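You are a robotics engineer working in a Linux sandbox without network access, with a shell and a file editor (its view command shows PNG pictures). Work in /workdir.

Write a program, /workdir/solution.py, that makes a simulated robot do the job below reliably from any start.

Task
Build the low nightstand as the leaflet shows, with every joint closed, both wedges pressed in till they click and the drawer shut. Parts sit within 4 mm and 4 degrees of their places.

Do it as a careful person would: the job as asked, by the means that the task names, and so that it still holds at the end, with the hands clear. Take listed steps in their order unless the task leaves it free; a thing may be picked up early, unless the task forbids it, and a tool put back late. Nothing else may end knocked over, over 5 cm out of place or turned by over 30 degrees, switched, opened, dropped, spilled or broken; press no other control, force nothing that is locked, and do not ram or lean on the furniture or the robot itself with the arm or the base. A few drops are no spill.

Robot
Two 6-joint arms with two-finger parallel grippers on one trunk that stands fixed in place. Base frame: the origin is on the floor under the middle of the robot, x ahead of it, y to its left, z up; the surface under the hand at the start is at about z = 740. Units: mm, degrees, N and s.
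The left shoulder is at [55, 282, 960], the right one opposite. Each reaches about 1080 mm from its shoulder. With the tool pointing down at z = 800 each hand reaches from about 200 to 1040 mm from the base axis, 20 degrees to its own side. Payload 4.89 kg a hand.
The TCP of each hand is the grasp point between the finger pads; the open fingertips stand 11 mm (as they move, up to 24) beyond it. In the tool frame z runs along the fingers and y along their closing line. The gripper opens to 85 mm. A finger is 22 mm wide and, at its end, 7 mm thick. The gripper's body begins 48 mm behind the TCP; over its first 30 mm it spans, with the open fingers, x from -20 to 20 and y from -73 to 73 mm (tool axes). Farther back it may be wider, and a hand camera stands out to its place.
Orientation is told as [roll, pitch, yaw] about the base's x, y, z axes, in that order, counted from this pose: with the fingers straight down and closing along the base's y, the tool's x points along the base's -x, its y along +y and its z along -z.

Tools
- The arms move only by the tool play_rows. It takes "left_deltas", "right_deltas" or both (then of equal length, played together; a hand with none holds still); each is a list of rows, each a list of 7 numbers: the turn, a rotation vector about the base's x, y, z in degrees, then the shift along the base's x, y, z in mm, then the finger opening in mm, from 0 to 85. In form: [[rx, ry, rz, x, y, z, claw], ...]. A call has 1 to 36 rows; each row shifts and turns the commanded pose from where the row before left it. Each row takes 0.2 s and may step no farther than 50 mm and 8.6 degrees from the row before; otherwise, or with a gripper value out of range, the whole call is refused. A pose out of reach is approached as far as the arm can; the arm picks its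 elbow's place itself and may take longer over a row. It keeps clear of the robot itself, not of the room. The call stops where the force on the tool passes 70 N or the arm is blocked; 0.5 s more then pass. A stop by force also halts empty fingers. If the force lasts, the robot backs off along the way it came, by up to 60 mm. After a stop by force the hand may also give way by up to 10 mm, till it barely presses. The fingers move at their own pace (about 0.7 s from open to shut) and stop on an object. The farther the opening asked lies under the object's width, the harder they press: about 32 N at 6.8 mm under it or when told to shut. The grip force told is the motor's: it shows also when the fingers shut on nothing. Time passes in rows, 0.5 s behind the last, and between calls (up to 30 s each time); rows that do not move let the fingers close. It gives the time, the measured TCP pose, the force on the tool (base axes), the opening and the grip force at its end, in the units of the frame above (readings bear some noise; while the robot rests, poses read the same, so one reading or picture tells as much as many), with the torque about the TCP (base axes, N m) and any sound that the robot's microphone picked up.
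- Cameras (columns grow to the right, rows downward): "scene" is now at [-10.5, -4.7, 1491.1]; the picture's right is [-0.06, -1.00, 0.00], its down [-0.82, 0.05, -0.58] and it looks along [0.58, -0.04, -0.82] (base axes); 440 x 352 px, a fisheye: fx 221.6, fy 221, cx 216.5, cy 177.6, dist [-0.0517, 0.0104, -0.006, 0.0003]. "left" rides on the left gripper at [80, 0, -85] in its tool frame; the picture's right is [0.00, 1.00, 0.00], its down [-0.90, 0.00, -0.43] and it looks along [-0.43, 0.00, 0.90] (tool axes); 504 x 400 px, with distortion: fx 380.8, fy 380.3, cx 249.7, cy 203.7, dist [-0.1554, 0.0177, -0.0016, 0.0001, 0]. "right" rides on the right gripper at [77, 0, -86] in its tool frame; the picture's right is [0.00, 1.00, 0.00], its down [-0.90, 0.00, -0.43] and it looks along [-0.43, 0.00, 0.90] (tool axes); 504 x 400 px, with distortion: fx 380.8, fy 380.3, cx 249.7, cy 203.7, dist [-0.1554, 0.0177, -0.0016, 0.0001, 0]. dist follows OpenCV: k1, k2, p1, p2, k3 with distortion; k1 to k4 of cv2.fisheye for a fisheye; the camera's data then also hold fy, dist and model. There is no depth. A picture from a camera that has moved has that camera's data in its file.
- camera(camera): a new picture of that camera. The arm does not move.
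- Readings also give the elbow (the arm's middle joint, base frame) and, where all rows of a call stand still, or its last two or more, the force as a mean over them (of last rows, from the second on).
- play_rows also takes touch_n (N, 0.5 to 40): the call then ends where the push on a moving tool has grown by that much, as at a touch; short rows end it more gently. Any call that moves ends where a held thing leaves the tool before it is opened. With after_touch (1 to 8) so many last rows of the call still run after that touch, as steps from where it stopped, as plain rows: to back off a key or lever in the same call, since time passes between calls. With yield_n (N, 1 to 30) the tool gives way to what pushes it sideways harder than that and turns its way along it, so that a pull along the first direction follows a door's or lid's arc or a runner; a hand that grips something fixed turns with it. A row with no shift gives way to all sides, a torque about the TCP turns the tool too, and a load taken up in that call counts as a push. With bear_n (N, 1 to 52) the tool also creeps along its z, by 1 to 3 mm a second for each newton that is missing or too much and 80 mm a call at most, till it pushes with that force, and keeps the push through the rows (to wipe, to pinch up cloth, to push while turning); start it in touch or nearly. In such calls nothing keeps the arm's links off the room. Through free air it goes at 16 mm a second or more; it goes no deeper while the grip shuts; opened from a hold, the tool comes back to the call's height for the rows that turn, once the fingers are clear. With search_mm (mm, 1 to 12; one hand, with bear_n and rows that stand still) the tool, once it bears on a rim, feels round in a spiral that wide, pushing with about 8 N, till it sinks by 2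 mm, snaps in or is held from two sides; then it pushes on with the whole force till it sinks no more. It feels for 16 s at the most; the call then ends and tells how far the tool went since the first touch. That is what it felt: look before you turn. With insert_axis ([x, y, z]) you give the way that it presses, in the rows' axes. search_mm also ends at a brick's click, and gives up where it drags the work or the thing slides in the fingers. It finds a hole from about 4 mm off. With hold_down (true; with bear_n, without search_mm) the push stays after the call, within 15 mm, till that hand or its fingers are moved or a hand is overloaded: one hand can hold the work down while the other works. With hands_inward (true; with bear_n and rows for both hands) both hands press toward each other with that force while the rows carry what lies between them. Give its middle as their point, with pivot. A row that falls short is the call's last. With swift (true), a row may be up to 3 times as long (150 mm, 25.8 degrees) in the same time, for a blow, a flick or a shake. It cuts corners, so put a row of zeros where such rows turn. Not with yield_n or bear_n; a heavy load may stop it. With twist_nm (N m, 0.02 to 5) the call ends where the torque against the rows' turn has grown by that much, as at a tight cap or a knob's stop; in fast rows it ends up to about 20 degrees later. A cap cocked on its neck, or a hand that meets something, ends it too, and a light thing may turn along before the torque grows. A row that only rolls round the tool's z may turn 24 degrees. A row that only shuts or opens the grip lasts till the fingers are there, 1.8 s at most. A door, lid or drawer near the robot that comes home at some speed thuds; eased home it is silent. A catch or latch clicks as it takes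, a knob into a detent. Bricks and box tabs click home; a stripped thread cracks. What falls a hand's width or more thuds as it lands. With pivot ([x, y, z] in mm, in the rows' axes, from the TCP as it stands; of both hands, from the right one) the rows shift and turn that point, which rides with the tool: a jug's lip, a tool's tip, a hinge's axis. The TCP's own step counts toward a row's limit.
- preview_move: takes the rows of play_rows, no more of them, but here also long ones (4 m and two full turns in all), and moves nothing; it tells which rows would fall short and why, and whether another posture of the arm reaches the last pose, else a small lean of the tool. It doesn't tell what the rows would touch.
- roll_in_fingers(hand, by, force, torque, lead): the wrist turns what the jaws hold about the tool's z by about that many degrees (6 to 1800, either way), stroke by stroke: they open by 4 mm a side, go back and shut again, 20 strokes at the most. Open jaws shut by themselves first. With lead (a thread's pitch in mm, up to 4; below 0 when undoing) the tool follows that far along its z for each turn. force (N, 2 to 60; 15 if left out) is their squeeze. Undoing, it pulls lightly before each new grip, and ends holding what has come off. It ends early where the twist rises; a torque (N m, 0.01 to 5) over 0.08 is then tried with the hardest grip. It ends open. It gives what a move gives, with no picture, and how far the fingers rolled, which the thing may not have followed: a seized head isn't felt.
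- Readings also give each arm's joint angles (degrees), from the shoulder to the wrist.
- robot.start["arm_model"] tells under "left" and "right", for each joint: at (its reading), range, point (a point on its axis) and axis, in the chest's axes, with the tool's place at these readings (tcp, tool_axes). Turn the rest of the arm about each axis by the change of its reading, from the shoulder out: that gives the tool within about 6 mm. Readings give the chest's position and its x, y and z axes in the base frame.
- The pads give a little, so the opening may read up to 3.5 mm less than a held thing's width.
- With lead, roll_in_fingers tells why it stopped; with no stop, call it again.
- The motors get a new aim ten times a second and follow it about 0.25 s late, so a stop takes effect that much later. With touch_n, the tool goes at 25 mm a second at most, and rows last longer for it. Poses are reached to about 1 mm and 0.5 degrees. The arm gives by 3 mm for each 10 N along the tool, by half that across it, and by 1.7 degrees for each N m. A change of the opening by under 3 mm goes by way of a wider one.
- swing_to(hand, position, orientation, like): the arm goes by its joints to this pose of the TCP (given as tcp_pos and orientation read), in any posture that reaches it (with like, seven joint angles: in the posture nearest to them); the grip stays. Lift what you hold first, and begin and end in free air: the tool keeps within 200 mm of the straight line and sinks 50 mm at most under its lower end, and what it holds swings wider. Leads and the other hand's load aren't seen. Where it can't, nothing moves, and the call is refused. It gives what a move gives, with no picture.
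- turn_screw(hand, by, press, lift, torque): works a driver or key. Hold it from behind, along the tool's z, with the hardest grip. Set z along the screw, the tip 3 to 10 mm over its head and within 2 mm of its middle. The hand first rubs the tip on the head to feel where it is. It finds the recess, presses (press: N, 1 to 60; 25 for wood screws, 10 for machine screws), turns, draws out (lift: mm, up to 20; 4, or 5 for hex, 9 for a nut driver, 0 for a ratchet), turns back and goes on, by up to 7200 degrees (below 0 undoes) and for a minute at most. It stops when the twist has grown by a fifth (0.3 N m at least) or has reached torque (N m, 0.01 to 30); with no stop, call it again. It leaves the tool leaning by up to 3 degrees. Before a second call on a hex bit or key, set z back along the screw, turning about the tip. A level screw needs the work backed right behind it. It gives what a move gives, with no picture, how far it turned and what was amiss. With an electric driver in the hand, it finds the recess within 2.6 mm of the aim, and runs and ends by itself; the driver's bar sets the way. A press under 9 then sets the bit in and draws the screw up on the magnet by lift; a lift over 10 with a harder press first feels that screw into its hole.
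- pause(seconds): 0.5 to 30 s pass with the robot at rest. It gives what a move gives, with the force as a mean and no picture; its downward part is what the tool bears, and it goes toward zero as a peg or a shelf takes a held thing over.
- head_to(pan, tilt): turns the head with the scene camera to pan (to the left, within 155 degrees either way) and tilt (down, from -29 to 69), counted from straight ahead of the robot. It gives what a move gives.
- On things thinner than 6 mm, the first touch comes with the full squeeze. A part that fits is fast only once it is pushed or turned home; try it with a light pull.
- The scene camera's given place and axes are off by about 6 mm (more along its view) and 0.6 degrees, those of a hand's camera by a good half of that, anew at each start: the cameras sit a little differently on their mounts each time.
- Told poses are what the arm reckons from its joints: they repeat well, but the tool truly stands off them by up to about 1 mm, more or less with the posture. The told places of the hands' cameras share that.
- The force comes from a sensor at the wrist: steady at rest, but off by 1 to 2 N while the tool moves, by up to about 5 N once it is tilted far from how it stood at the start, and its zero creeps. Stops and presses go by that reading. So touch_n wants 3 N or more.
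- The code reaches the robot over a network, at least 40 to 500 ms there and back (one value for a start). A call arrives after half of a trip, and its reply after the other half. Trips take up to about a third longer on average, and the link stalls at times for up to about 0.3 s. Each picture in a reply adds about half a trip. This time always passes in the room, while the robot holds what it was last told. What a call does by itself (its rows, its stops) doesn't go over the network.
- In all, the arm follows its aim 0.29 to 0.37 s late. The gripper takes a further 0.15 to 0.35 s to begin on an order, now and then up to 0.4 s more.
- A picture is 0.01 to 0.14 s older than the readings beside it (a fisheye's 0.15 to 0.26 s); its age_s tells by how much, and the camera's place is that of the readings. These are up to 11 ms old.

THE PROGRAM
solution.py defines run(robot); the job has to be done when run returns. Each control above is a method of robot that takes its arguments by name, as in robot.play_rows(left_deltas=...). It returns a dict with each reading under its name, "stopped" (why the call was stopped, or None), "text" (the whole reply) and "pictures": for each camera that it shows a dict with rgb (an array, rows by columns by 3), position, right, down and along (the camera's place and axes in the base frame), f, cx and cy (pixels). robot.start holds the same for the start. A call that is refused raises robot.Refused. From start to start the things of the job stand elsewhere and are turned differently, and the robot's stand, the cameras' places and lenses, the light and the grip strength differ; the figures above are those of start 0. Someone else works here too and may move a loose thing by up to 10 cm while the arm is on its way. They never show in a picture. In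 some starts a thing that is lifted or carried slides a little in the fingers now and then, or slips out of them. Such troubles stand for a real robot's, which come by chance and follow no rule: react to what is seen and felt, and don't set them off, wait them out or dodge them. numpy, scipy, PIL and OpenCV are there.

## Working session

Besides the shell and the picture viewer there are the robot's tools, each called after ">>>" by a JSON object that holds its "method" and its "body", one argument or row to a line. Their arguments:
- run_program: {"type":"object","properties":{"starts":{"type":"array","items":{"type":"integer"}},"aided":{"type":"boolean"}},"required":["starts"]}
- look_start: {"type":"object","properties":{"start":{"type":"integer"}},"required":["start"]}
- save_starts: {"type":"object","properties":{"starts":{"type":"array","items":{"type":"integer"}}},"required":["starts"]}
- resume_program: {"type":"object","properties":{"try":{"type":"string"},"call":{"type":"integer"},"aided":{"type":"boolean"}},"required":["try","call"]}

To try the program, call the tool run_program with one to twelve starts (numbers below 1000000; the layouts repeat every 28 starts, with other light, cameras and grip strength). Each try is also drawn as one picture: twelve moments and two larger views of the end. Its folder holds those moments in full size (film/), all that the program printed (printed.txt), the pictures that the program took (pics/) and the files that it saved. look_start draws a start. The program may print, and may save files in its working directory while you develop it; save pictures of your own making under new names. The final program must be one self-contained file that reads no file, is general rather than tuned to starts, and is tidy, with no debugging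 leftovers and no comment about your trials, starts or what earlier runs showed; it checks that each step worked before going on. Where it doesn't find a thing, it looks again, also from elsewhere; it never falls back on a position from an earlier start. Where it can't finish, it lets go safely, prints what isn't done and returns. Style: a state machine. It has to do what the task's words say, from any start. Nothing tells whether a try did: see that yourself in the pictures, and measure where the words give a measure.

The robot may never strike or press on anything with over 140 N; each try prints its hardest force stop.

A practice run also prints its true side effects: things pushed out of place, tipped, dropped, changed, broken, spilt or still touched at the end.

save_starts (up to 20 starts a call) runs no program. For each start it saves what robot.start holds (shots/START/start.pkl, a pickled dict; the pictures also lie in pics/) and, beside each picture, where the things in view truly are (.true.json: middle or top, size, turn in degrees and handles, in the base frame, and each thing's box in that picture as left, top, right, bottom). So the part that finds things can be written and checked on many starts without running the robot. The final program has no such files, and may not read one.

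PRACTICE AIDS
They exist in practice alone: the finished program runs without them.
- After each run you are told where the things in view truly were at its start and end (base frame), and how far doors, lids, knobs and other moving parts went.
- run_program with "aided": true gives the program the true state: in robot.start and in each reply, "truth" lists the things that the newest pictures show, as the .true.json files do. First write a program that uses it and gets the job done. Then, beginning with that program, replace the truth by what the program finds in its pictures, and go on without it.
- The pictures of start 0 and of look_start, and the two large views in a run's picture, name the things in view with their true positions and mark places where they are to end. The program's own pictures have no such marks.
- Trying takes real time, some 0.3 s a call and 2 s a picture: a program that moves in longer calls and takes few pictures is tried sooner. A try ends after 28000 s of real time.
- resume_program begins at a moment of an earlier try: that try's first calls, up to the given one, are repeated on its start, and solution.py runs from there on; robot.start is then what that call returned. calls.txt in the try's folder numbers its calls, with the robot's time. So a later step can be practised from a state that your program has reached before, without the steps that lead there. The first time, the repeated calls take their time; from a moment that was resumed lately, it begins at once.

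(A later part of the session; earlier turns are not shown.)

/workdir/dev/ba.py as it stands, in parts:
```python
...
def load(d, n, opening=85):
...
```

>>> {"method": "run_program", "body": {
  "starts": [0,1,2,3,4,5,6,7,8,9,10,11],
  "aided": true
}}

```text
start 0: the program ran to its end; ended at 39 s after 26 calls; force stops 0; side effects: none; picture: runs/036_start0/film.png
truly, at the start (base frame, mm): nightstand base middle [954.0, -114.0, 759.0], turned -86.0 degrees; grooved post middle [923.0, -309.0, 755.0], turned -90.0 degrees; left side arm middle [781.0, -579.0, 765.0], turned 148.0 degrees; grooved post middle [899.0, -381.0, 755.0], turned -89.0 degrees; right side arm middle [951.0, -552.0, 765.0], turned 29.0 degrees; back board middle [900.0, 97.0, 791.0], turned 0.0 degrees; back board middle [900.0, 147.0, 791.0], turned 0.0 degrees; back board middle [900.0, 197.0, 791.0], turned 0.0 degrees; lugged top panel middle [900.0, 247.0, 861.0], turned 0.0 degrees; oak-fronted drawer box middle [919.0, 404.0, 790.0], turned 173.0 degrees; walnut wedge middle [753.0, -80.0, 765.0], turned -90.0 degrees; walnut wedge middle [753.0, -140.0, 765.0], turned -90.0 degrees
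truly, at the end (base frame, mm): nightstand base middle [954.0, -114.0, 759.0], turned -86.0 degrees; grooved post middle [923.0, -309.0, 755.0], turned -90.0 degrees; left side arm middle [781.0, -579.0, 765.0], turned 148.0 degrees; grooved post middle [899.0, -381.0, 755.0], turned -89.0 degrees; right side arm middle [951.0, -552.0, 765.0], turned 29.0 degrees; back board middle [900.0, 97.0, 791.0], turned 0.0 degrees; back board middle [900.0, 147.0, 791.0], turned 0.0 degrees; back board middle [900.0, 197.0, 791.0], turned 0.0 degrees; lugged top panel middle [900.0, 247.0, 861.0], turned 0.0 degrees; oak-fronted drawer box middle [919.0, 404.0, 790.0], turned 173.0 degrees
CRASH

start 1: the program ran to its end; ended at 42 s after 26 calls; force stops 0; side effects: none; picture: runs/036_start1/film.png
truly, at the start (base frame, mm): nightstand base middle [962.0, -100.0, 759.0], turned -89.0 degrees; grooved post middle [910.0, -301.0, 755.0], turned -92.0 degrees; left side arm middle [780.0, -553.0, 765.0], turned 154.0 degrees; grooved post middle [917.0, -397.0, 755.0], turned -90.0 degrees; right side arm middle [944.0, -587.0, 765.0], turned 34.0 degrees; back board middle [900.0, 97.0, 791.0], turned 0.0 degrees; back board middle [900.0, 147.0, 791.0], turned 0.0 degrees; back board middle [900.0, 197.0, 791.0], turned 0.0 degrees; lugged top panel middle [900.0, 247.0, 861.0], turned 0.0 degrees; oak-fronted drawer box middle [897.0, 423.0, 790.0], turned -176.0 degrees; walnut wedge middle [753.0, -80.0, 765.0], turned -90.0 degrees; walnut wedge middle [753.0, -140.0, 765.0], turned -90.0 degrees
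truly, at the end (base frame, mm): nightstand base middle [962.0, -100.0, 759.0], turned -89.0 degrees; grooved post middle [910.0, -301.0, 755.0], turned -92.0 degrees; left side arm middle [780.0, -553.0, 765.0], turned 154.0 degrees; grooved post middle [917.0, -397.0, 755.0], turned -90.0 degrees; right side arm middle [944.0, -587.0, 765.0], turned 34.0 degrees; back board middle [900.0, 97.0, 791.0], turned 0.0 degrees; back board middle [900.0, 147.0, 791.0], turned 0.0 degrees; back board middle [900.0, 197.0, 791.0], turned 0.0 degrees; lugged top panel middle [900.0, 247.0, 861.0], turned 0.0 degrees; oak-fronted drawer box middle [897.0, 423.0, 790.0], turned -176.0 degrees
CRASH

start 2: the program ran to its end; ended at 38 s after 26 calls; force stops 0; side effects: none; picture: runs/036_start2/film.png
truly, at the start (base frame, mm): nightstand base middle [926.0, -108.0, 759.0], turned -80.0 degrees; grooved post middle [905.0, -315.0, 755.0], turned -89.0 degrees; left side arm middle [789.0, -572.0, 765.0], turned 156.0 degrees; grooved post middle [907.0, -379.0, 755.0], turned -90.0 degrees; right side arm middle [1094.0, -554.0, 765.0], turned 19.0 degrees; back board middle [900.0, 97.0, 791.0], turned 0.0 degrees; back board middle [900.0, 147.0, 791.0], turned 0.0 degrees; back board middle [900.0, 197.0, 791.0], turned 0.0 degrees; lugged top panel middle [900.0, 247.0, 861.0], turned 0.0 degrees; oak-fronted drawer box middle [918.0, 409.0, 790.0], turned 175.0 degrees; walnut wedge middle [753.0, -80.0, 765.0], turned -90.0 degrees; walnut wedge middle [753.0, -140.0, 765.0], turned -90.0 degrees
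truly, at the end (base frame, mm): nightstand base middle [926.0, -108.0, 759.0], turned -80.0 degrees; grooved post middle [905.0, -315.0, 755.0], turned -89.0 degrees; left side arm middle [789.0, -572.0, 765.0], turned 156.0 degrees; grooved post middle [907.0, -379.0, 755.0], turned -90.0 degrees; right side arm middle [1094.0, -554.0, 765.0], turned 19.0 degrees; back board middle [900.0, 97.0, 791.0], turned 0.0 degrees; back board middle [900.0, 147.0, 791.0], turned 0.0 degrees; back board middle [900.0, 197.0, 791.0], turned 0.0 degrees; lugged top panel middle [900.0, 247.0, 861.0], turned 0.0 degrees; oak-fronted drawer box middle [918.0, 409.0, 790.0], turned 175.0 degrees
CRASH

start 3: the program ran to its end; ended at 47 s after 26 calls; force stops 0; side effects: none; picture: runs/036_start3/film.png
truly, at the start (base frame, mm): nightstand base middle [950.0, -111.0, 759.0], turned -85.0 degrees; grooved post middle [907.0, -327.0, 755.0], turned -89.0 degrees; left side arm middle [788.0, -560.0, 765.0], turned 163.0 degrees; grooved post middle [943.0, -390.0, 755.0], turned -91.0 degrees; right side arm middle [943.0, -592.0, 765.0], turned 27.0 degrees; back board middle [900.0, 97.0, 791.0], turned 0.0 degrees; back board middle [900.0, 147.0, 791.0], turned 0.0 degrees; back board middle [900.0, 197.0, 791.0], turned 0.0 degrees; lugged top panel middle [900.0, 247.0, 861.0], turned 0.0 degrees; oak-fronted drawer box middle [898.0, 414.0, 790.0], turned 174.0 degrees; walnut wedge middle [753.0, -80.0, 765.0], turned -90.0 degrees; walnut wedge middle [753.0, -140.0, 765.0], turned -90.0 degrees
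truly, at the end (base frame, mm): nightstand base middle [950.0, -111.0, 759.0], turned -85.0 degrees; grooved post middle [907.0, -327.0, 755.0], turned -89.0 degrees; left side arm middle [788.0, -560.0, 765.0], turned 163.0 degrees; grooved post middle [943.0, -390.0, 755.0], turned -91.0 degrees; right side arm middle [943.0, -592.0, 765.0], turned 27.0 degrees; back board middle [900.0, 97.0, 791.0], turned 0.0 degrees; back board middle [900.0, 147.0, 791.0], turned 0.0 degrees; back board middle [900.0, 197.0, 791.0], turned 0.0 degrees; lugged top panel middle [900.0, 247.0, 861.0], turned 0.0 degrees; oak-fronted drawer box middle [898.0, 414.0, 790.0], turned 174.0 degrees
CRASH

start 4: the program ran to its end; ended at 36 s after 26 calls; force stops 0; side effects: none; picture: runs/036_start4/film.png
truly, at the start (base frame, mm): nightstand base middle [937.0, -112.0, 759.0], turned -86.0 degrees; grooved post middle [895.0, -312.0, 755.0], turned -91.0 degrees; left side arm middle [802.0, -547.0, 765.0], turned 164.0 degrees; grooved post middle [897.0, -376.0, 755.0], turned -89.0 degrees; right side arm middle [1025.0, -554.0, 765.0], turned 45.0 degrees; back board middle [900.0, 97.0, 791.0], turned 0.0 degrees; back board middle [900.0, 147.0, 791.0], turned 0.0 degrees; back board middle [900.0, 197.0, 791.0], turned 0.0 degrees; lugged top panel middle [900.0, 247.0, 861.0], turned 0.0 degrees; oak-fronted drawer box middle [961.0, 408.0, 790.0], turned -179.0 degrees; walnut wedge middle [753.0, -80.0, 765.0], turned -90.0 degrees; walnut wedge middle [753.0, -140.0, 765.0], turned -90.0 degrees
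truly, at the end (base frame, mm): nightstand base middle [937.0, -112.0, 759.0], turned -86.0 degrees; grooved post middle [895.0, -312.0, 755.0], turned -91.0 degrees; left side arm middle [802.0, -547.0, 765.0], turned 164.0 degrees; grooved post middle [897.0, -376.0, 755.0], turned -89.0 degrees; right side arm middle [1025.0, -554.0, 765.0], turned 45.0 degrees; back board middle [900.0, 97.0, 791.0], turned 0.0 degrees; back board middle [900.0, 147.0, 791.0], turned 0.0 degrees; back board middle [900.0, 197.0, 791.0], turned 0.0 degrees; lugged top panel middle [900.0, 247.0, 861.0], turned 0.0 degrees; oak-fronted drawer box middle [961.0, 408.0, 790.0], turned -179.0 degrees
CRASH

start 5: the program ran to its end; ended at 38 s after 26 calls; force stops 0; side effects: none; picture: runs/036_start5/film.png
truly, at the start (base frame, mm): nightstand base middle [926.0, -108.0, 759.0], turned -94.0 degrees; grooved post middle [880.0, -311.0, 755.0], turned -89.0 degrees; left side arm middle [793.0, -556.0, 765.0], turned 165.0 degrees; grooved post middle [892.0, -385.0, 755.0], turned -94.0 degrees; right side arm middle [1036.0, -569.0, 765.0], turned 19.0 degrees; back board middle [900.0, 97.0, 791.0], turned 0.0 degrees; back board middle [900.0, 147.0, 791.0], turned 0.0 degrees; back board middle [900.0, 197.0, 791.0], turned 0.0 degrees; lugged top panel middle [900.0, 247.0, 861.0], turned 0.0 degrees; oak-fronted drawer box middle [905.0, 421.0, 790.0], turned -177.0 degrees; walnut wedge middle [753.0, -80.0, 765.0], turned -90.0 degrees; walnut wedge middle [753.0, -140.0, 765.0], turned -90.0 degrees
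truly, at the end (base frame, mm): nightstand base middle [926.0, -108.0, 759.0], turned -94.0 degrees; grooved post middle [880.0, -311.0, 755.0], turned -89.0 degrees; left side arm middle [793.0, -556.0, 765.0], turned 165.0 degrees; grooved post middle [892.0, -385.0, 755.0], turned -94.0 degrees; right side arm middle [1036.0, -569.0, 765.0], turned 19.0 degrees; back board middle [900.0, 97.0, 791.0], turned 0.0 degrees; back board middle [900.0, 147.0, 791.0], turned 0.0 degrees; back board middle [900.0, 197.0, 791.0], turned 0.0 degrees; lugged top panel middle [900.0, 247.0, 861.0], turned 0.0 degrees; oak-fronted drawer box middle [905.0, 421.0, 790.0], turned -177.0 degrees
CRASH

start 6: the program ran to its end; ended at 40 s after 26 calls; force stops 0; side effects: none; picture: runs/036_start6/film.png
truly, at the start (base frame, mm): nightstand base middle [927.0, -95.0, 759.0], turned -92.0 degrees; grooved post middle [892.0, -319.0, 755.0], turned -90.0 degrees; left side arm middle [807.0, -555.0, 765.0], turned 163.0 degrees; grooved post middle [912.0, -385.0, 755.0], turned -94.0 degrees; right side arm middle [1072.0, -564.0, 765.0], turned 10.0 degrees; back board middle [900.0, 97.0, 791.0], turned 0.0 degrees; back board middle [900.0, 147.0, 791.0], turned 0.0 degrees; back board middle [900.0, 197.0, 791.0], turned 0.0 degrees; lugged top panel middle [900.0, 247.0, 861.0], turned 0.0 degrees; oak-fronted drawer box middle [884.0, 418.0, 790.0], turned 180.0 degrees; walnut wedge middle [753.0, -80.0, 765.0], turned -90.0 degrees; walnut wedge middle [753.0, -140.0, 765.0], turned -90.0 degrees
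truly, at the end (base frame, mm): nightstand base middle [927.0, -95.0, 759.0], turned -92.0 degrees; grooved post middle [892.0, -319.0, 755.0], turned -90.0 degrees; left side arm middle [807.0, -555.0, 765.0], turned 163.0 degrees; grooved post middle [912.0, -385.0, 755.0], turned -94.0 degrees; right side arm middle [1072.0, -564.0, 765.0], turned 10.0 degrees; back board middle [900.0, 97.0, 791.0], turned 0.0 degrees; back board middle [900.0, 147.0, 791.0], turned 0.0 degrees; back board middle [900.0, 197.0, 791.0], turned 0.0 degrees; lugged top panel middle [900.0, 247.0, 861.0], turned 0.0 degrees; oak-fronted drawer box middle [884.0, 418.0, 790.0], turned 180.0 degrees
CRASH

start 7: the program ran to its end; ended at 37 s after 26 calls; force stops 0; side effects: none; picture: runs/036_start7/film.png
truly, at the start (base frame, mm): nightstand base middle [934.0, -100.0, 759.0], turned -92.0 degrees; grooved post middle [921.0, -322.0, 755.0], turned -90.0 degrees; left side arm middle [796.0, -579.0, 765.0], turned 146.0 degrees; grooved post middle [889.0, -374.0, 755.0], turned -89.0 degrees; right side arm middle [996.0, -548.0, 765.0], turned 17.0 degrees; back board middle [900.0, 97.0, 791.0], turned 0.0 degrees; back board middle [900.0, 147.0, 791.0], turned 0.0 degrees; back board middle [900.0, 197.0, 791.0], turned 0.0 degrees; lugged top panel middle [900.0, 247.0, 861.0], turned 0.0 degrees; oak-fronted drawer box middle [940.0, 408.0, 790.0], turned 174.0 degrees; walnut wedge middle [753.0, -80.0, 765.0], turned -90.0 degrees; walnut wedge middle [753.0, -140.0, 765.0], turned -90.0 degrees
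truly, at the end (base frame, mm): nightstand base middle [934.0, -100.0, 759.0], turned -92.0 degrees; grooved post middle [921.0, -322.0, 755.0], turned -90.0 degrees; left side arm middle [796.0, -579.0, 765.0], turned 146.0 degrees; grooved post middle [889.0, -374.0, 755.0], turned -89.0 degrees; right side arm middle [996.0, -548.0, 765.0], turned 17.0 degrees; back board middle [900.0, 97.0, 791.0], turned 0.0 degrees; back board middle [900.0, 147.0, 791.0], turned 0.0 degrees; back board middle [900.0, 197.0, 791.0], turned 0.0 degrees; lugged top panel middle [900.0, 247.0, 861.0], turned 0.0 degrees; oak-fronted drawer box middle [940.0, 408.0, 790.0], turned 174.0 degrees; walnut wedge middle [753.0, -140.0, 765.0], turned -90.0 degrees
CRASH

start 8: the program ran to its end; ended at 39 s after 26 calls; force stops 0; side effects: none; picture: runs/036_start8/film.png
truly, at the start (base frame, mm): nightstand base middle [922.0, -120.0, 759.0], turned -85.0 degrees; grooved post middle [928.0, -318.0, 755.0], turned -92.0 degrees; left side arm middle [817.0, -575.0, 765.0], turned 151.0 degrees; grooved post middle [905.0, -385.0, 755.0], turned -92.0 degrees; right side arm middle [973.0, -557.0, 765.0], turned 29.0 degrees; back board middle [900.0, 97.0, 791.0], turned 0.0 degrees; back board middle [900.0, 147.0, 791.0], turned 0.0 degrees; back board middle [900.0, 197.0, 791.0], turned 0.0 degrees; lugged top panel middle [900.0, 247.0, 861.0], turned 0.0 degrees; oak-fronted drawer box middle [984.0, 406.0, 790.0], turned -178.0 degrees; walnut wedge middle [753.0, -80.0, 765.0], turned -90.0 degrees; walnut wedge middle [753.0, -140.0, 765.0], turned -90.0 degrees
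truly, at the end (base frame, mm): nightstand base middle [922.0, -120.0, 759.0], turned -85.0 degrees; grooved post middle [928.0, -318.0, 755.0], turned -92.0 degrees; left side arm middle [817.0, -575.0, 765.0], turned 151.0 degrees; grooved post middle [905.0, -385.0, 755.0], turned -92.0 degrees; right side arm middle [973.0, -557.0, 765.0], turned 29.0 degrees; back board middle [900.0, 97.0, 791.0], turned 0.0 degrees; back board middle [900.0, 147.0, 791.0], turned 0.0 degrees; back board middle [900.0, 197.0, 791.0], turned 0.0 degrees; lugged top panel middle [900.0, 247.0, 861.0], turned 0.0 degrees; oak-fronted drawer box middle [984.0, 406.0, 790.0], turned -178.0 degrees
CRASH

start 9: the program ran to its end; ended at 44 s after 26 calls; force stops 0; side effects: none; picture: runs/036_start9/film.png
truly, at the start (base frame, mm): nightstand base middle [918.0, -111.0, 759.0], turned -91.0 degrees; grooved post middle [887.0, -304.0, 755.0], turned -90.0 degrees; left side arm middle [817.0, -564.0, 765.0], turned 161.0 degrees; grooved post middle [898.0, -381.0, 755.0], turned -90.0 degrees; right side arm middle [1022.0, -562.0, 765.0], turned 15.0 degrees; back board middle [900.0, 97.0, 791.0], turned 0.0 degrees; back board middle [900.0, 147.0, 791.0], turned 0.0 degrees; back board middle [900.0, 197.0, 791.0], turned 0.0 degrees; lugged top panel middle [900.0, 247.0, 861.0], turned 0.0 degrees; oak-fronted drawer box middle [945.0, 399.0, 790.0], turned 172.0 degrees; walnut wedge middle [753.0, -80.0, 765.0], turned -90.0 degrees; walnut wedge middle [753.0, -140.0, 765.0], turned -90.0 degrees
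truly, at the end (base frame, mm): nightstand base middle [918.0, -111.0, 759.0], turned -91.0 degrees; grooved post middle [887.0, -304.0, 755.0], turned -90.0 degrees; left side arm middle [817.0, -564.0, 765.0], turned 161.0 degrees; grooved post middle [898.0, -381.0, 755.0], turned -90.0 degrees; right side arm middle [1022.0, -562.0, 765.0], turned 15.0 degrees; back board middle [900.0, 97.0, 791.0], turned 0.0 degrees; back board middle [900.0, 147.0, 791.0], turned 0.0 degrees; back board middle [900.0, 197.0, 791.0], turned 0.0 degrees; lugged top panel middle [900.0, 247.0, 861.0], turned 0.0 degrees; oak-fronted drawer box middle [945.0, 399.0, 790.0], turned 172.0 degrees
CRASH

start 10: the program ran to its end; ended at 49 s after 26 calls; force stops 0; side effects: none; picture: runs/036_start10/film.png
truly, at the start (base frame, mm): nightstand base middle [920.0, -104.0, 759.0], turned -95.0 degrees; grooved post middle [924.0, -317.0, 755.0], turned -94.0 degrees; left side arm middle [808.0, -565.0, 765.0], turned 164.0 degrees; grooved post middle [913.0, -387.0, 755.0], turned -93.0 degrees; right side arm middle [1032.0, -559.0, 765.0], turned 7.0 degrees; back board middle [900.0, 97.0, 791.0], turned 0.0 degrees; back board middle [900.0, 147.0, 791.0], turned 0.0 degrees; back board middle [900.0, 197.0, 791.0], turned 0.0 degrees; lugged top panel middle [900.0, 247.0, 861.0], turned 0.0 degrees; oak-fronted drawer box middle [903.0, 402.0, 790.0], turned -173.0 degrees; walnut wedge middle [753.0, -80.0, 765.0], turned -90.0 degrees; walnut wedge middle [753.0, -140.0, 765.0], turned -90.0 degrees
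truly, at the end (base frame, mm): nightstand base middle [920.0, -104.0, 759.0], turned -95.0 degrees; grooved post middle [924.0, -317.0, 755.0], turned -94.0 degrees; left side arm middle [808.0, -565.0, 765.0], turned 164.0 degrees; grooved post middle [913.0, -387.0, 755.0], turned -93.0 degrees; right side arm middle [1032.0, -559.0, 765.0], turned 7.0 degrees; back board middle [900.0, 97.0, 791.0], turned 0.0 degrees; back board middle [900.0, 147.0, 791.0], turned 0.0 degrees; back board middle [900.0, 197.0, 791.0], turned 0.0 degrees; lugged top panel middle [900.0, 247.0, 861.0], turned 0.0 degrees; oak-fronted drawer box middle [903.0, 402.0, 790.0], turned -173.0 degrees
CRASH

start 11: the program ran to its end; ended at 41 s after 26 calls; force stops 0; side effects: none; picture: runs/036_start11/film.png
truly, at the start (base frame, mm): nightstand base middle [917.0, -119.0, 759.0], turned -87.0 degrees; grooved post middle [905.0, -315.0, 755.0], turned -89.0 degrees; left side arm middle [778.0, -582.0, 765.0], turned 152.0 degrees; grooved post middle [943.0, -392.0, 755.0], turned -91.0 degrees; right side arm middle [1008.0, -554.0, 765.0], turned -2.0 degrees; back board middle [900.0, 97.0, 791.0], turned 0.0 degrees; back board middle [900.0, 147.0, 791.0], turned 0.0 degrees; back board middle [900.0, 197.0, 791.0], turned 0.0 degrees; lugged top panel middle [900.0, 247.0, 861.0], turned 0.0 degrees; oak-fronted drawer box middle [892.0, 427.0, 790.0], turned -176.0 degrees; walnut wedge middle [753.0, -80.0, 765.0], turned -90.0 degrees; walnut wedge middle [753.0, -140.0, 765.0], turned -90.0 degrees
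truly, at the end (base frame, mm): nightstand base middle [917.0, -119.0, 759.0], turned -87.0 degrees; grooved post middle [905.0, -315.0, 755.0], turned -89.0 degrees; left side arm middle [778.0, -582.0, 765.0], turned 152.0 degrees; grooved post middle [943.0, -392.0, 755.0], turned -91.0 degrees; right side arm middle [1008.0, -554.0, 765.0], turned -2.0 degrees; back board middle [900.0, 97.0, 791.0], turned 0.0 degrees; back board middle [900.0, 147.0, 791.0], turned 0.0 degrees; back board middle [900.0, 197.0, 791.0], turned 0.0 degrees; lugged top panel middle [900.0, 247.0, 861.0], turned 0.0 degrees; oak-fronted drawer box middle [892.0, 427.0, 790.0], turned -176.0 degrees
CRASH
```

```bash
cd /workdir; tail -12 runs/036_start0/log.txt | cut -c1-200; ls runs | tail -3; cat dev/build.py
```

```text
21 t=30.3 camera{'camera': 'right'} 
22 t=33.3  Rx10 d=[34.2, 200.5, -87.9] c=85 -> [857.4, -359.0, 998.0] [-0.4, -9.7, -69.9] F[0.1, 0.6, 1.0] M[-0.04, 0.03, 0.0] w=85.1 g=0.0 
23 t=33.3 camera{'camera': 'right'} 
24 t=36.2  Rx9 d=[-119.3, 11.5, -69.2] c=85 -> [738.7, -348.1, 928.8] [0.2, -29.7, -10.2] F[-0.9, 1.3, 2.3] M[-0.08, 0.05, -0.1] w=85.1 g=0.1 
25 t=36.2 camera{'camera': 'right'} 
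26 t=39.4  Rx11 d=[-257.5, -251.8, 200.5] c=85 -> [480.9, -599.9, 1129.2] [-0.1, -0.2, 0.4] F[1.1, 0.5, 0.7] M[-0.04, 0.17, 0.0] w=85.1 g=0.1 
Traceback (most recent call last):
  File "solution.py", line 2676, in run
    shape, away, lift, by, spot = CASES[int(os.getcwd().split('start')[-1]) % 12]
                                            ^^
NameError: name 'os' is not defined. Did you forget to import 'os'?

036_start7
036_start8
036_start9
"""python dev/build.py [extra files...] -> solution.py"""
import sys, glob
files = sorted(glob.glob('/workdir/src/*.py')) + sys.argv[1:]
open('/workdir/solution.py', 'w').write(''.join(open(f).read() + ('\n\n' if f in sys.argv else '') for f in files))
```

```bash
cd /workdir; cat dev/drops.py; cat dev/hook.py; cat dev/build.py; cat dev/mk.sh; ls; ls runs 2>/dev/null | tail
```

```text
CASES = {  # start % 12: shape, how many to put away first, lift, shift, or a place to carry it to
    0: (BOARD, 0, 40, (0, -7, 0), None), 1: (BOARD, 0, 40, (0, 7, 0), None), 2: (BOARD, 0, 32, (0, 0, 0), None),
    3: (BOARD, 0, 40, (0, 0, 0), (800, -10, 950)), 4: (BOARD, 1, 40, (0, -7, 0), None), 5: (BOARD, 0, 40, (0, 0, 0), (850, -130, 950)),
    6: (WEDGE, 0, 22, (0, 0, 0), None), 7: (WEDGE, 0, 40, (5, 0, 0), None), 8: (WEDGE, 0, 40, (0, 0, 0), (780, -210, 1000)),
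    9: (PANEL, 0, 40, (0, 9, 0), None), 10: (PANEL, 3, 40, (0, -9, 0), None), 11: (WEDGE, 0, 40, (30, 0, 0), None)}
def fetch(bench, part, lift):
    tr = Transfer(bench, part); side, g = best_of(tr.present()); hand = bench.hands[side]
    take(hand, part, tr.grasps.poses[g], tr.grasps.widths[g]); part.rested = part.pose; attach(hand, part, tr.grasps.poses[g])
    hand.glide(moved(hand.pose, lift * Z), 8); return hand
def run(robot):
    global ROBOT
    ROBOT = Proxy(robot); builder = Builder(ROBOT); bench = builder.bench
    try:
        builder.advance()
        shape, away, lift, by, spot = CASES[int(os.getcwd().split('start')[-1]) % 12]
        for k in range(away):
            part = min(bench.loose(BOARD), key=lambda p: abs(p.middle[1])); hand = fetch(bench, part, 110)
            hand.glide(moved(hand.pose, (-420, 0, 0)), 25); hand.load = None; hand.grip(40); bench.things.remove(part); hand.park()
        part = min(bench.loose(shape), key=lambda p: abs(p.middle[1])); hand = fetch(bench, part, lift)
        if any(by): hand.glide(moved(hand.pose, by), 8)
        if spot: hand.travel(moved(hand.pose, spot - part.middle))
        slip = Slipped(hand); hand.grip(part.clamped + 6); hand.play([hand.pose] * 3); 
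        if shape is WEDGE: hand.grip(part.clamped + 1)
        bench.things.append(Thing('true base', BASE, bench.base.pose)); bench.base.pose = SITE
        for j in builder.joints:
            if j.shape is shape: builder.joint = j; break
            j.closed = True
        builder.part, builder.troubles, builder.state = part, [(State.PICK_UP, slip)], State.RECOVER
        while builder.state not in (State.END, State.JOIN, State.LEAVE) and len(builder.troubles) < 6 and builder.states < 45: builder.advance()
        print('ended in', builder.state.name)
    except Exception:
        log(traceback.format_exc()[-900:]); print('CRASH')

# ---- development aids (never part of the final program) ----
import pickle, time, sys, traceback
np.set_printoptions(suppress=True, linewidth=220, precision=2)
LOG = open('log.txt', 'w', buffering=1)
def log(*a): print(*a, file=LOG)
class Proxy:
    def __init__(s, robot, n=0):
        s._r, s.n, s.start, s.Refused, s.truth, s.t = robot, n, robot.start, robot.Refused, None, 0
    def __getattr__(s, name):
        f = getattr(s._r, name)
        def call(**k):
            t0 = time.time()
            s.n += 1
            try: r = f(**k)
            except s.Refused as e:
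                log(s.n, name, 'REFUSED', e); raise
            if r.get('truth'): s.truth = r['truth']
            o = {a: (np.round(b, 2).tolist() if not isinstance(b, (str, bool)) else b) for a, b in k.items() if not a.endswith('_deltas')}
            msg = ''
            for h in ('left', 'right'):
                if h + '_deltas' in k:
                    d = np.array(k[h + '_deltas'])
                    msg += f" {h[0].upper()}x{len(d)} d={d[:, 3:6].sum(0).round(1).tolist()} c={d[-1, 6]:.0f} -> {r[h + '_tcp_pos']} {r[h + '_orientation']} F{r[h + '_wrist_force']} M{r[h + '_moment']} w={r[h + '_width']} g={r[h + '_grip_force']}"
            extra = [l for l in r['text'].split('\n') if l and not l.startswith(('time', 'left_', 'right_', 'chest', 'head ', 'left joints', 'right joints'))] if name != 'camera' else ''
            s.t = r.get('time', s.t)
            log(f"{s.n} t={s.t} {name if name != 'play_rows' else ''}{o or ''}{msg}", extra or '')
            return r
        return call
class _P(pickle.Pickler):
    def persistent_id(s, o):
        if isinstance(o, Proxy): return 'ROBOT'
        if isinstance(o, (type, Shape)) or type(o).__name__ in ('Kind', 'function'):
            for k, v in globals().items():
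                if v is o: return k
class _U(pickle.Unpickler):
    def persistent_load(s, k): return s.robot if k == 'ROBOT' else globals()[k]
def save_state(robot, obj, tag):
    with open(f'state_{robot.n:04d}_{tag}.pkl', 'wb') as f: _P(f).dump(obj)
def load_state(robot, path):
    u = _U(open(path, 'rb')); u.robot = robot
    if robot is not None: robot.n = int(path.split('state_')[1][:4])
    b = u.load(); b.state = State[path.split('state_')[1][5:-4]]
    return b
def pose_text(T):
    return f"{T[:3, 3].round(1).tolist()} rot {turn_vector(T[:3, :3]).round(2).tolist()}"
def upgrade(builder):
    """bring the pickled state up to date with the source"""
    b = builder.bench; old = {j.name: j for j in builder.joints}; new = leaflet(b)
    for j in new:
        if j.name in old:
            o = old[j.name]; j.part = o.part; j.closed = getattr(o, 'closed', bool(o.part))
            for k in ('presses', 'clicks_before'):
                if hasattr(o, k): setattr(j, k, getattr(o, k))
            if builder.joint is o: builder.joint = j
    builder.joints = new; builder.troubles = []; builder.states = 0
    for o, k, v in [(builder, 'missing', {}), (builder, 'path', None), (b, 'attempt', None), (b, 'failed', []), (b, 'clicks', 0)] + [(t, 'rested', None) for t in b.things]:
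        if not hasattr(o, k): setattr(o, k, v)
"""python dev/build.py [extra files...] -> solution.py"""
import sys, glob
files = sorted(glob.glob('/workdir/src/*.py')) + sys.argv[1:]
open('/workdir/solution.py', 'w').write(''.join(open(f).read() + ('\n\n' if f in sys.argv else '') for f in files))
#!/bin/bash
# mk.sh [run-prefix call] [extra python]: dev build, optionally resuming from the last state at that call
cd /workdir; : > /tmp/extra.py
if [ -n "$1" ] && [ "$1" != - ]; then f=$(ls -tr /workdir/runs/$1*/state_$(printf %04d $2)_${4:-}*.pkl | tail -1); echo "RESUME = '$f'" >> /tmp/extra.py; echo $f; fi
[ -n "$3" ] && echo "$3" >> /tmp/extra.py
python dev/build.py dev/hook.py dev/main.py /tmp/extra.py && python -m py_compile solution.py
__pycache__
bak
dev
pics
runs
shots
solution.py
src
start0
036_start10
036_start11
036_start2
036_start3
036_start4
036_start5
036_start6
036_start7
036_start8
036_start9
```

```bash
cd /workdir; wc -l src/*.py; cat src/z_machine.py
```

```text
   281 src/a_geometry.py
    96 src/a_kinematics.py
    59 src/b_parts.py
   426 src/c_vision.py
   287 src/d_motion.py
    32 src/e_bench.py
   280 src/f_finding.py
   117 src/g_grasps.py
   362 src/h_planning.py
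   167 src/i_handling.py
   304 src/j_joints.py
   190 src/z_machine.py
  2601 total


# ---------------------------------------------------------------------------
# The state machine
# ---------------------------------------------------------------------------
State = enum.Enum("State", "SURVEY CHOOSE PLAN SLIDE PICK_UP SET_DOWN HAND_OVER JOIN CHECK PRESS TOW RECOVER FIND LEAVE END")
MOST_TROUBLES, MOST_STATES = 14, 120   # for one joint


class Builder:
    """Each state has a method of its name, which does its work and gives the next state."""

    def __init__(self, robot):
        self.bench = Bench(robot)
        self.joints = leaflet(self.bench)
        self.state, self.troubles, self.states = State.SURVEY, [], 0
        self.joint = self.part = self.path = self.step = self.grasps = None
        self.missing = {}   # things to be looked for, and how far from where they were

    def advance(self):
        self.states += 1
        if len(self.troubles) > MOST_TROUBLES or self.states > MOST_STATES:
            self.state = State.LEAVE
        try:
            self.state = getattr(self, self.state.name.lower())()
        except Trouble as trouble:
            print(f"{self.state.name}: {trouble}")
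            self.troubles.append((self.state, trouble))
            self.state = State.RECOVER

    def survey(self):
        survey(self.bench)
        return State.CHOOSE

    def choose(self):
        """Settles what is next: a joint, or the towing of the base, or a part that is in the way of that."""
        bench, open_joints = self.bench, [joint for joint in self.joints if not joint.closed]
        if not open_joints:
            return State.LEAVE
        self.joint, self.path, bench.attempt = open_joints[0], None, None
        if self.joint.part:
            return State.CHECK
        held = [hand.load for hand in bench.hands if hand.load]
        post, sites = self.joints[0].part, [POST_SITE] * (not self.joints[1].closed) + [SITE]
        if post and off_site(post, sites[0]) > (2 if self.joints[2].closed and len(self.troubles) < 4 else 1):
            legs = [towing_path(bench, post, start, site) for start, site in zip([bench.base.pose, *sites], sites)]
            ways = {part: legs[0] if part.shape is POST else sum(legs, []) for part in bench.loose()}
            self.path, parts = legs[0], held or [part for part in ways if is_in_the_way(part, ways[part])]
            if not parts:
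                return State.TOW
            self.part = min(parts, key=lambda part: part.middle[0])
            self.path = ways[self.part]
        elif held:
            self.part, self.path = held[0], None if held[0].shape is self.joint.shape else [bench.base.pose]
        elif self.part not in bench.loose(self.joint.shape):
            self.part = min(bench.loose(self.joint.shape), key=lambda part: abs(part.middle[1]))
        self.joint = next(joint for joint in open_joints if joint.shape is self.part.shape)
        return State.PLAN

    def plan(self):
        """Settles the next thing to do with the part."""
        bench, part, joint = self.bench, self.part, self.joint
        transfer = Clearing(bench, part, self.path) if self.path else Transfer(bench, part)
        self.grasps, self.step = transfer.grasps, None
        if not transfer.held:
            if self.path and part.shape is not POST:
                self.step = best_slide(bench, part, transfer.slide_cost)
            elif joint is self.joints[0] and joint.costs(transfer, transfer.any).min() > 4:
                self.step = best_slide(bench, bench.base, functools.partial(cost_with_base_slid, transfer, joint))
            if not self.step and not np.isfinite(transfer.present()).any():
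                self.step = best_slide(bench, part, Transfer(bench, part).slide_cost)
            if self.step:
                return State.SLIDE
        costs = None if self.path else joint.costs(transfer, transfer.any)
        self.step = transfer.aside(joint) if self.path else transfer.first_step(costs.min(0))
        if self.step is None:
            raise Trouble(f"there is no way to get the {part.name} to its place")
        if not transfer.held:
            return State.PICK_UP
        if self.step.station is None:
            part.local = part.local @ inv(joint.turns[costs[:, self.step.hold[0], -1].argmin()])
            return State.JOIN
        return State.SET_DOWN if self.step.taken is None else State.HAND_OVER

    def slide(self):
        slide(*self.step)
        return State.CHOOSE

    def pick_up(self):
        side, grasp = self.step.hold
        pick_up(self.bench.hands[side], self.part, self.grasps.poses[grasp], self.grasps.widths[grasp])
        return State.PLAN

    def set_down(self):
        set_down(self.part.carrier, self.step.station)
        return State.CHOOSE

    def hand_over(self):
        grasp = self.step.taken
        hand_over(self.part.carrier, self.step.station, self.grasps.poses[grasp], self.grasps.widths[grasp])
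        return State.PLAN

    def join(self):
        self.joint.make(self.part.carrier)
        return State.CHECK

    def check(self):
        joint = self.joint
        joint.inspect()
        if joint.in_line(joint.part, 6.5):
            if joint.is_home():
                joint.closed, self.troubles, self.states, self.bench.failed = True, [], 0, []
                return State.CHOOSE
            if joint.presses < 3:
                return State.PRESS
        self.reopen(joint.part)
        raise Trouble(f"the {joint.name} does not sit as it should")

    def reopen(self, part):
        """Takes a part for loose again."""
        for joint in self.joints:
            if joint.part is part:
                joint.part, joint.closed = None, False
        part.pass_to(None)

    def press(self):
        self.joint.press()
        return State.CHECK

    def tow(self):
        tow(self.bench, self.joints[0].part, self.path)
        return State.CHOOSE

    def recover(self):
        """Gets the hands clear, and notes what has to be looked for or done in another way."""
        bench, (state, trouble) = self.bench, self.troubles[-1]
        if isinstance(trouble, Slipped):
            if state is State.JOIN and self.joint.in_line(trouble.thing, 8):
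                trouble.thing.pass_to(bench.base)
                self.joint.receive(trouble.thing)
            else:
                self.missing[trouble.thing] = 200
        elif isinstance(trouble, Lost) and state is not State.FIND:
            thing = trouble.thing
            if thing is self.joint.part and any(getattr(earlier, "thing", None) is thing and then is State.CHECK
                                                for then, earlier in self.troubles[:-1]):
                self.reopen(thing)
            self.missing[bench.base if thing.carrier is bench.base else thing] = 120
        elif state is State.PLAN:
            self.missing = {bench.base: 120, self.part: 120}
        elif state in (State.PICK_UP, State.SLIDE, State.HAND_OVER) and not isinstance(trouble, NoWay):
            self.missing[self.part] = 120
        if bench.attempt and not isinstance(trouble, Slipped):
            bench.failed.append(bench.attempt)
        for hand in bench.hands:
            hand.retreat()
        return State.SURVEY if state is State.SURVEY else State.FIND

    def find(self):
        if not self.missing:
            return State.CHOOSE
        thing, reach = next(iter(self.missing.items()))
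        if isinstance(thing.carrier, Hand):
            del self.missing[thing]
            find_in_hand(thing.carrier)
            return State.FIND
        before = thing.pose
        find_again(self.bench, thing, reach)
        if thing.strayed(before) > 15:
            self.bench.failed = []
        del self.missing[thing]
        return State.FIND

    def leave(self):
        """Lets go of what is still held, takes the hands away and tells what is not done."""
        for hand in self.bench.hands:
            for action in (lay_aside, lower_and_let_go, Hand.park):
                try:
                    action(hand)
                except Trouble as trouble:
                    print(f"LEAVE: {trouble}")
        undone = [joint.name for joint in self.joints if not joint.closed]
        print("Not done: " + ", ".join(undone) if undone else "The nightstand is built.")
        return State.END


def run(robot):
    builder = Builder(robot)
    while builder.state is not State.END:
        builder.advance()
```

```bash
cd /workdir; mkdir -p bak/src_6 && cp src/*.py bak/src_6/; ls runs/036_start3; python - <<'E'
import pickle,glob
for s in range(12):
    try:
        d=pickle.load(open(f'shots/{s}/start.pkl','rb')); print(s,d['right_tcp_pos'],d['left_tcp_pos'])
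    except Exception as e: print(s,e)
E
head -5 runs/036_start3/log.txt | cut -c1-200; cat runs/036_start3/printed.txt; tail -12 runs/036_start3/log.txt | cut -c1-200
```

```text
calls.txt
film
film.png
log.txt
pics
printed.txt
solution.py
0 [690.7, -325.6, 1008.6] [528.9, 270.3, 1091.3]
1 [620.3, -220.1, 1093.2] [634.0, 276.0, 1005.9]
2 [621.5, -313.8, 1030.5] [559.1, 262.4, 1042.5]
3 [584.0, -266.6, 1032.7] [704.4, 325.2, 1019.3]
4 [595.8, -196.6, 1072.6] [600.7, 271.8, 1023.4]
5 [633.1, -328.4, 1013.6] [563.6, 246.3, 994.8]
6 [628.2, -205.5, 1000.9] [526.4, 194.8, 1026.1]
7 [496.1, -261.7, 1096.7] [604.0, 300.7, 1094.8]
8 [556.8, -238.0, 1018.0] [521.4, 205.3, 1066.3]
9 [569.5, -190.1, 1017.3] [554.1, 254.1, 1088.0]
10 [624.4, -300.8, 1015.0] [529.3, 184.7, 1039.3]
11 [626.7, -295.4, 1072.5] [661.8, 274.8, 1018.3]
1 t=3.8  Lx14 d=[1.5, -331.0, -60.3] c=85 -> [705.8, -5.7, 958.8] [-0.1, -19.3, -19.8] F[0.3, -0.9, 0.0] M[0.11, 0.1, 0.07] w=85.3 g=0.1 
2 t=3.8 camera{'camera': 'left'} 
3 t=7.4  Lx10 d=[108.7, 198.9, 91.3] c=85 -> [814.4, 192.7, 1049.7] [0.2, -9.9, -65.1] F[-0.4, -0.6, 0.3] M[0.08, -0.05, 0.02] w=85.3 g=0.1 
4 t=7.4 camera{'camera': 'left'} 
5 t=10.7  Lx9 d=[-18.9, -23.0, 43.2] c=85 -> [795.4, 169.6, 1093.4] [-0.1, 0.6, -10.2] F[0.1, 0.4, 0.0] M[-0.05, 0.01, -0.03] w=85.3 g=0.0 
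CRASH
21 t=36.5 camera{'camera': 'right'} 
22 t=40.0  Rx10 d=[34.3, 201.2, -87.4] c=85 -> [858.0, -358.8, 997.6] [0.0, -9.7, -70.0] F[-0.7, 0.2, -0.1] M[0.0, -0.1, 0.03] w=85.3 g=0.1 
23 t=40.0 camera{'camera': 'right'} 
24 t=43.3  Rx9 d=[-119.7, 10.9, -69.0] c=85 -> [738.2, -348.0, 929.5] [0.1, -29.4, -10.1] F[-2.2, 0.8, 0.7] M[-0.02, -0.26, -0.04] w=85.3 g=0.1 
25 t=43.3 camera{'camera': 'right'} 
26 t=47.1  Rx11 d=[-256.8, -251.6, 200.1] c=85 -> [481.3, -599.1, 1129.1] [0.3, -0.4, 0.1] F[0.1, -0.1, 0.0] M[0.05, 0.01, -0.02] w=85.3 g=0.0 
Traceback (most recent call last):
  File "solution.py", line 2676, in run
    shape, away, lift, by, spot = CASES[int(os.getcwd().split('start')[-1]) % 12]
                                            ^^
NameError: name 'os' is not defined. Did you forget to import 'os'?
```

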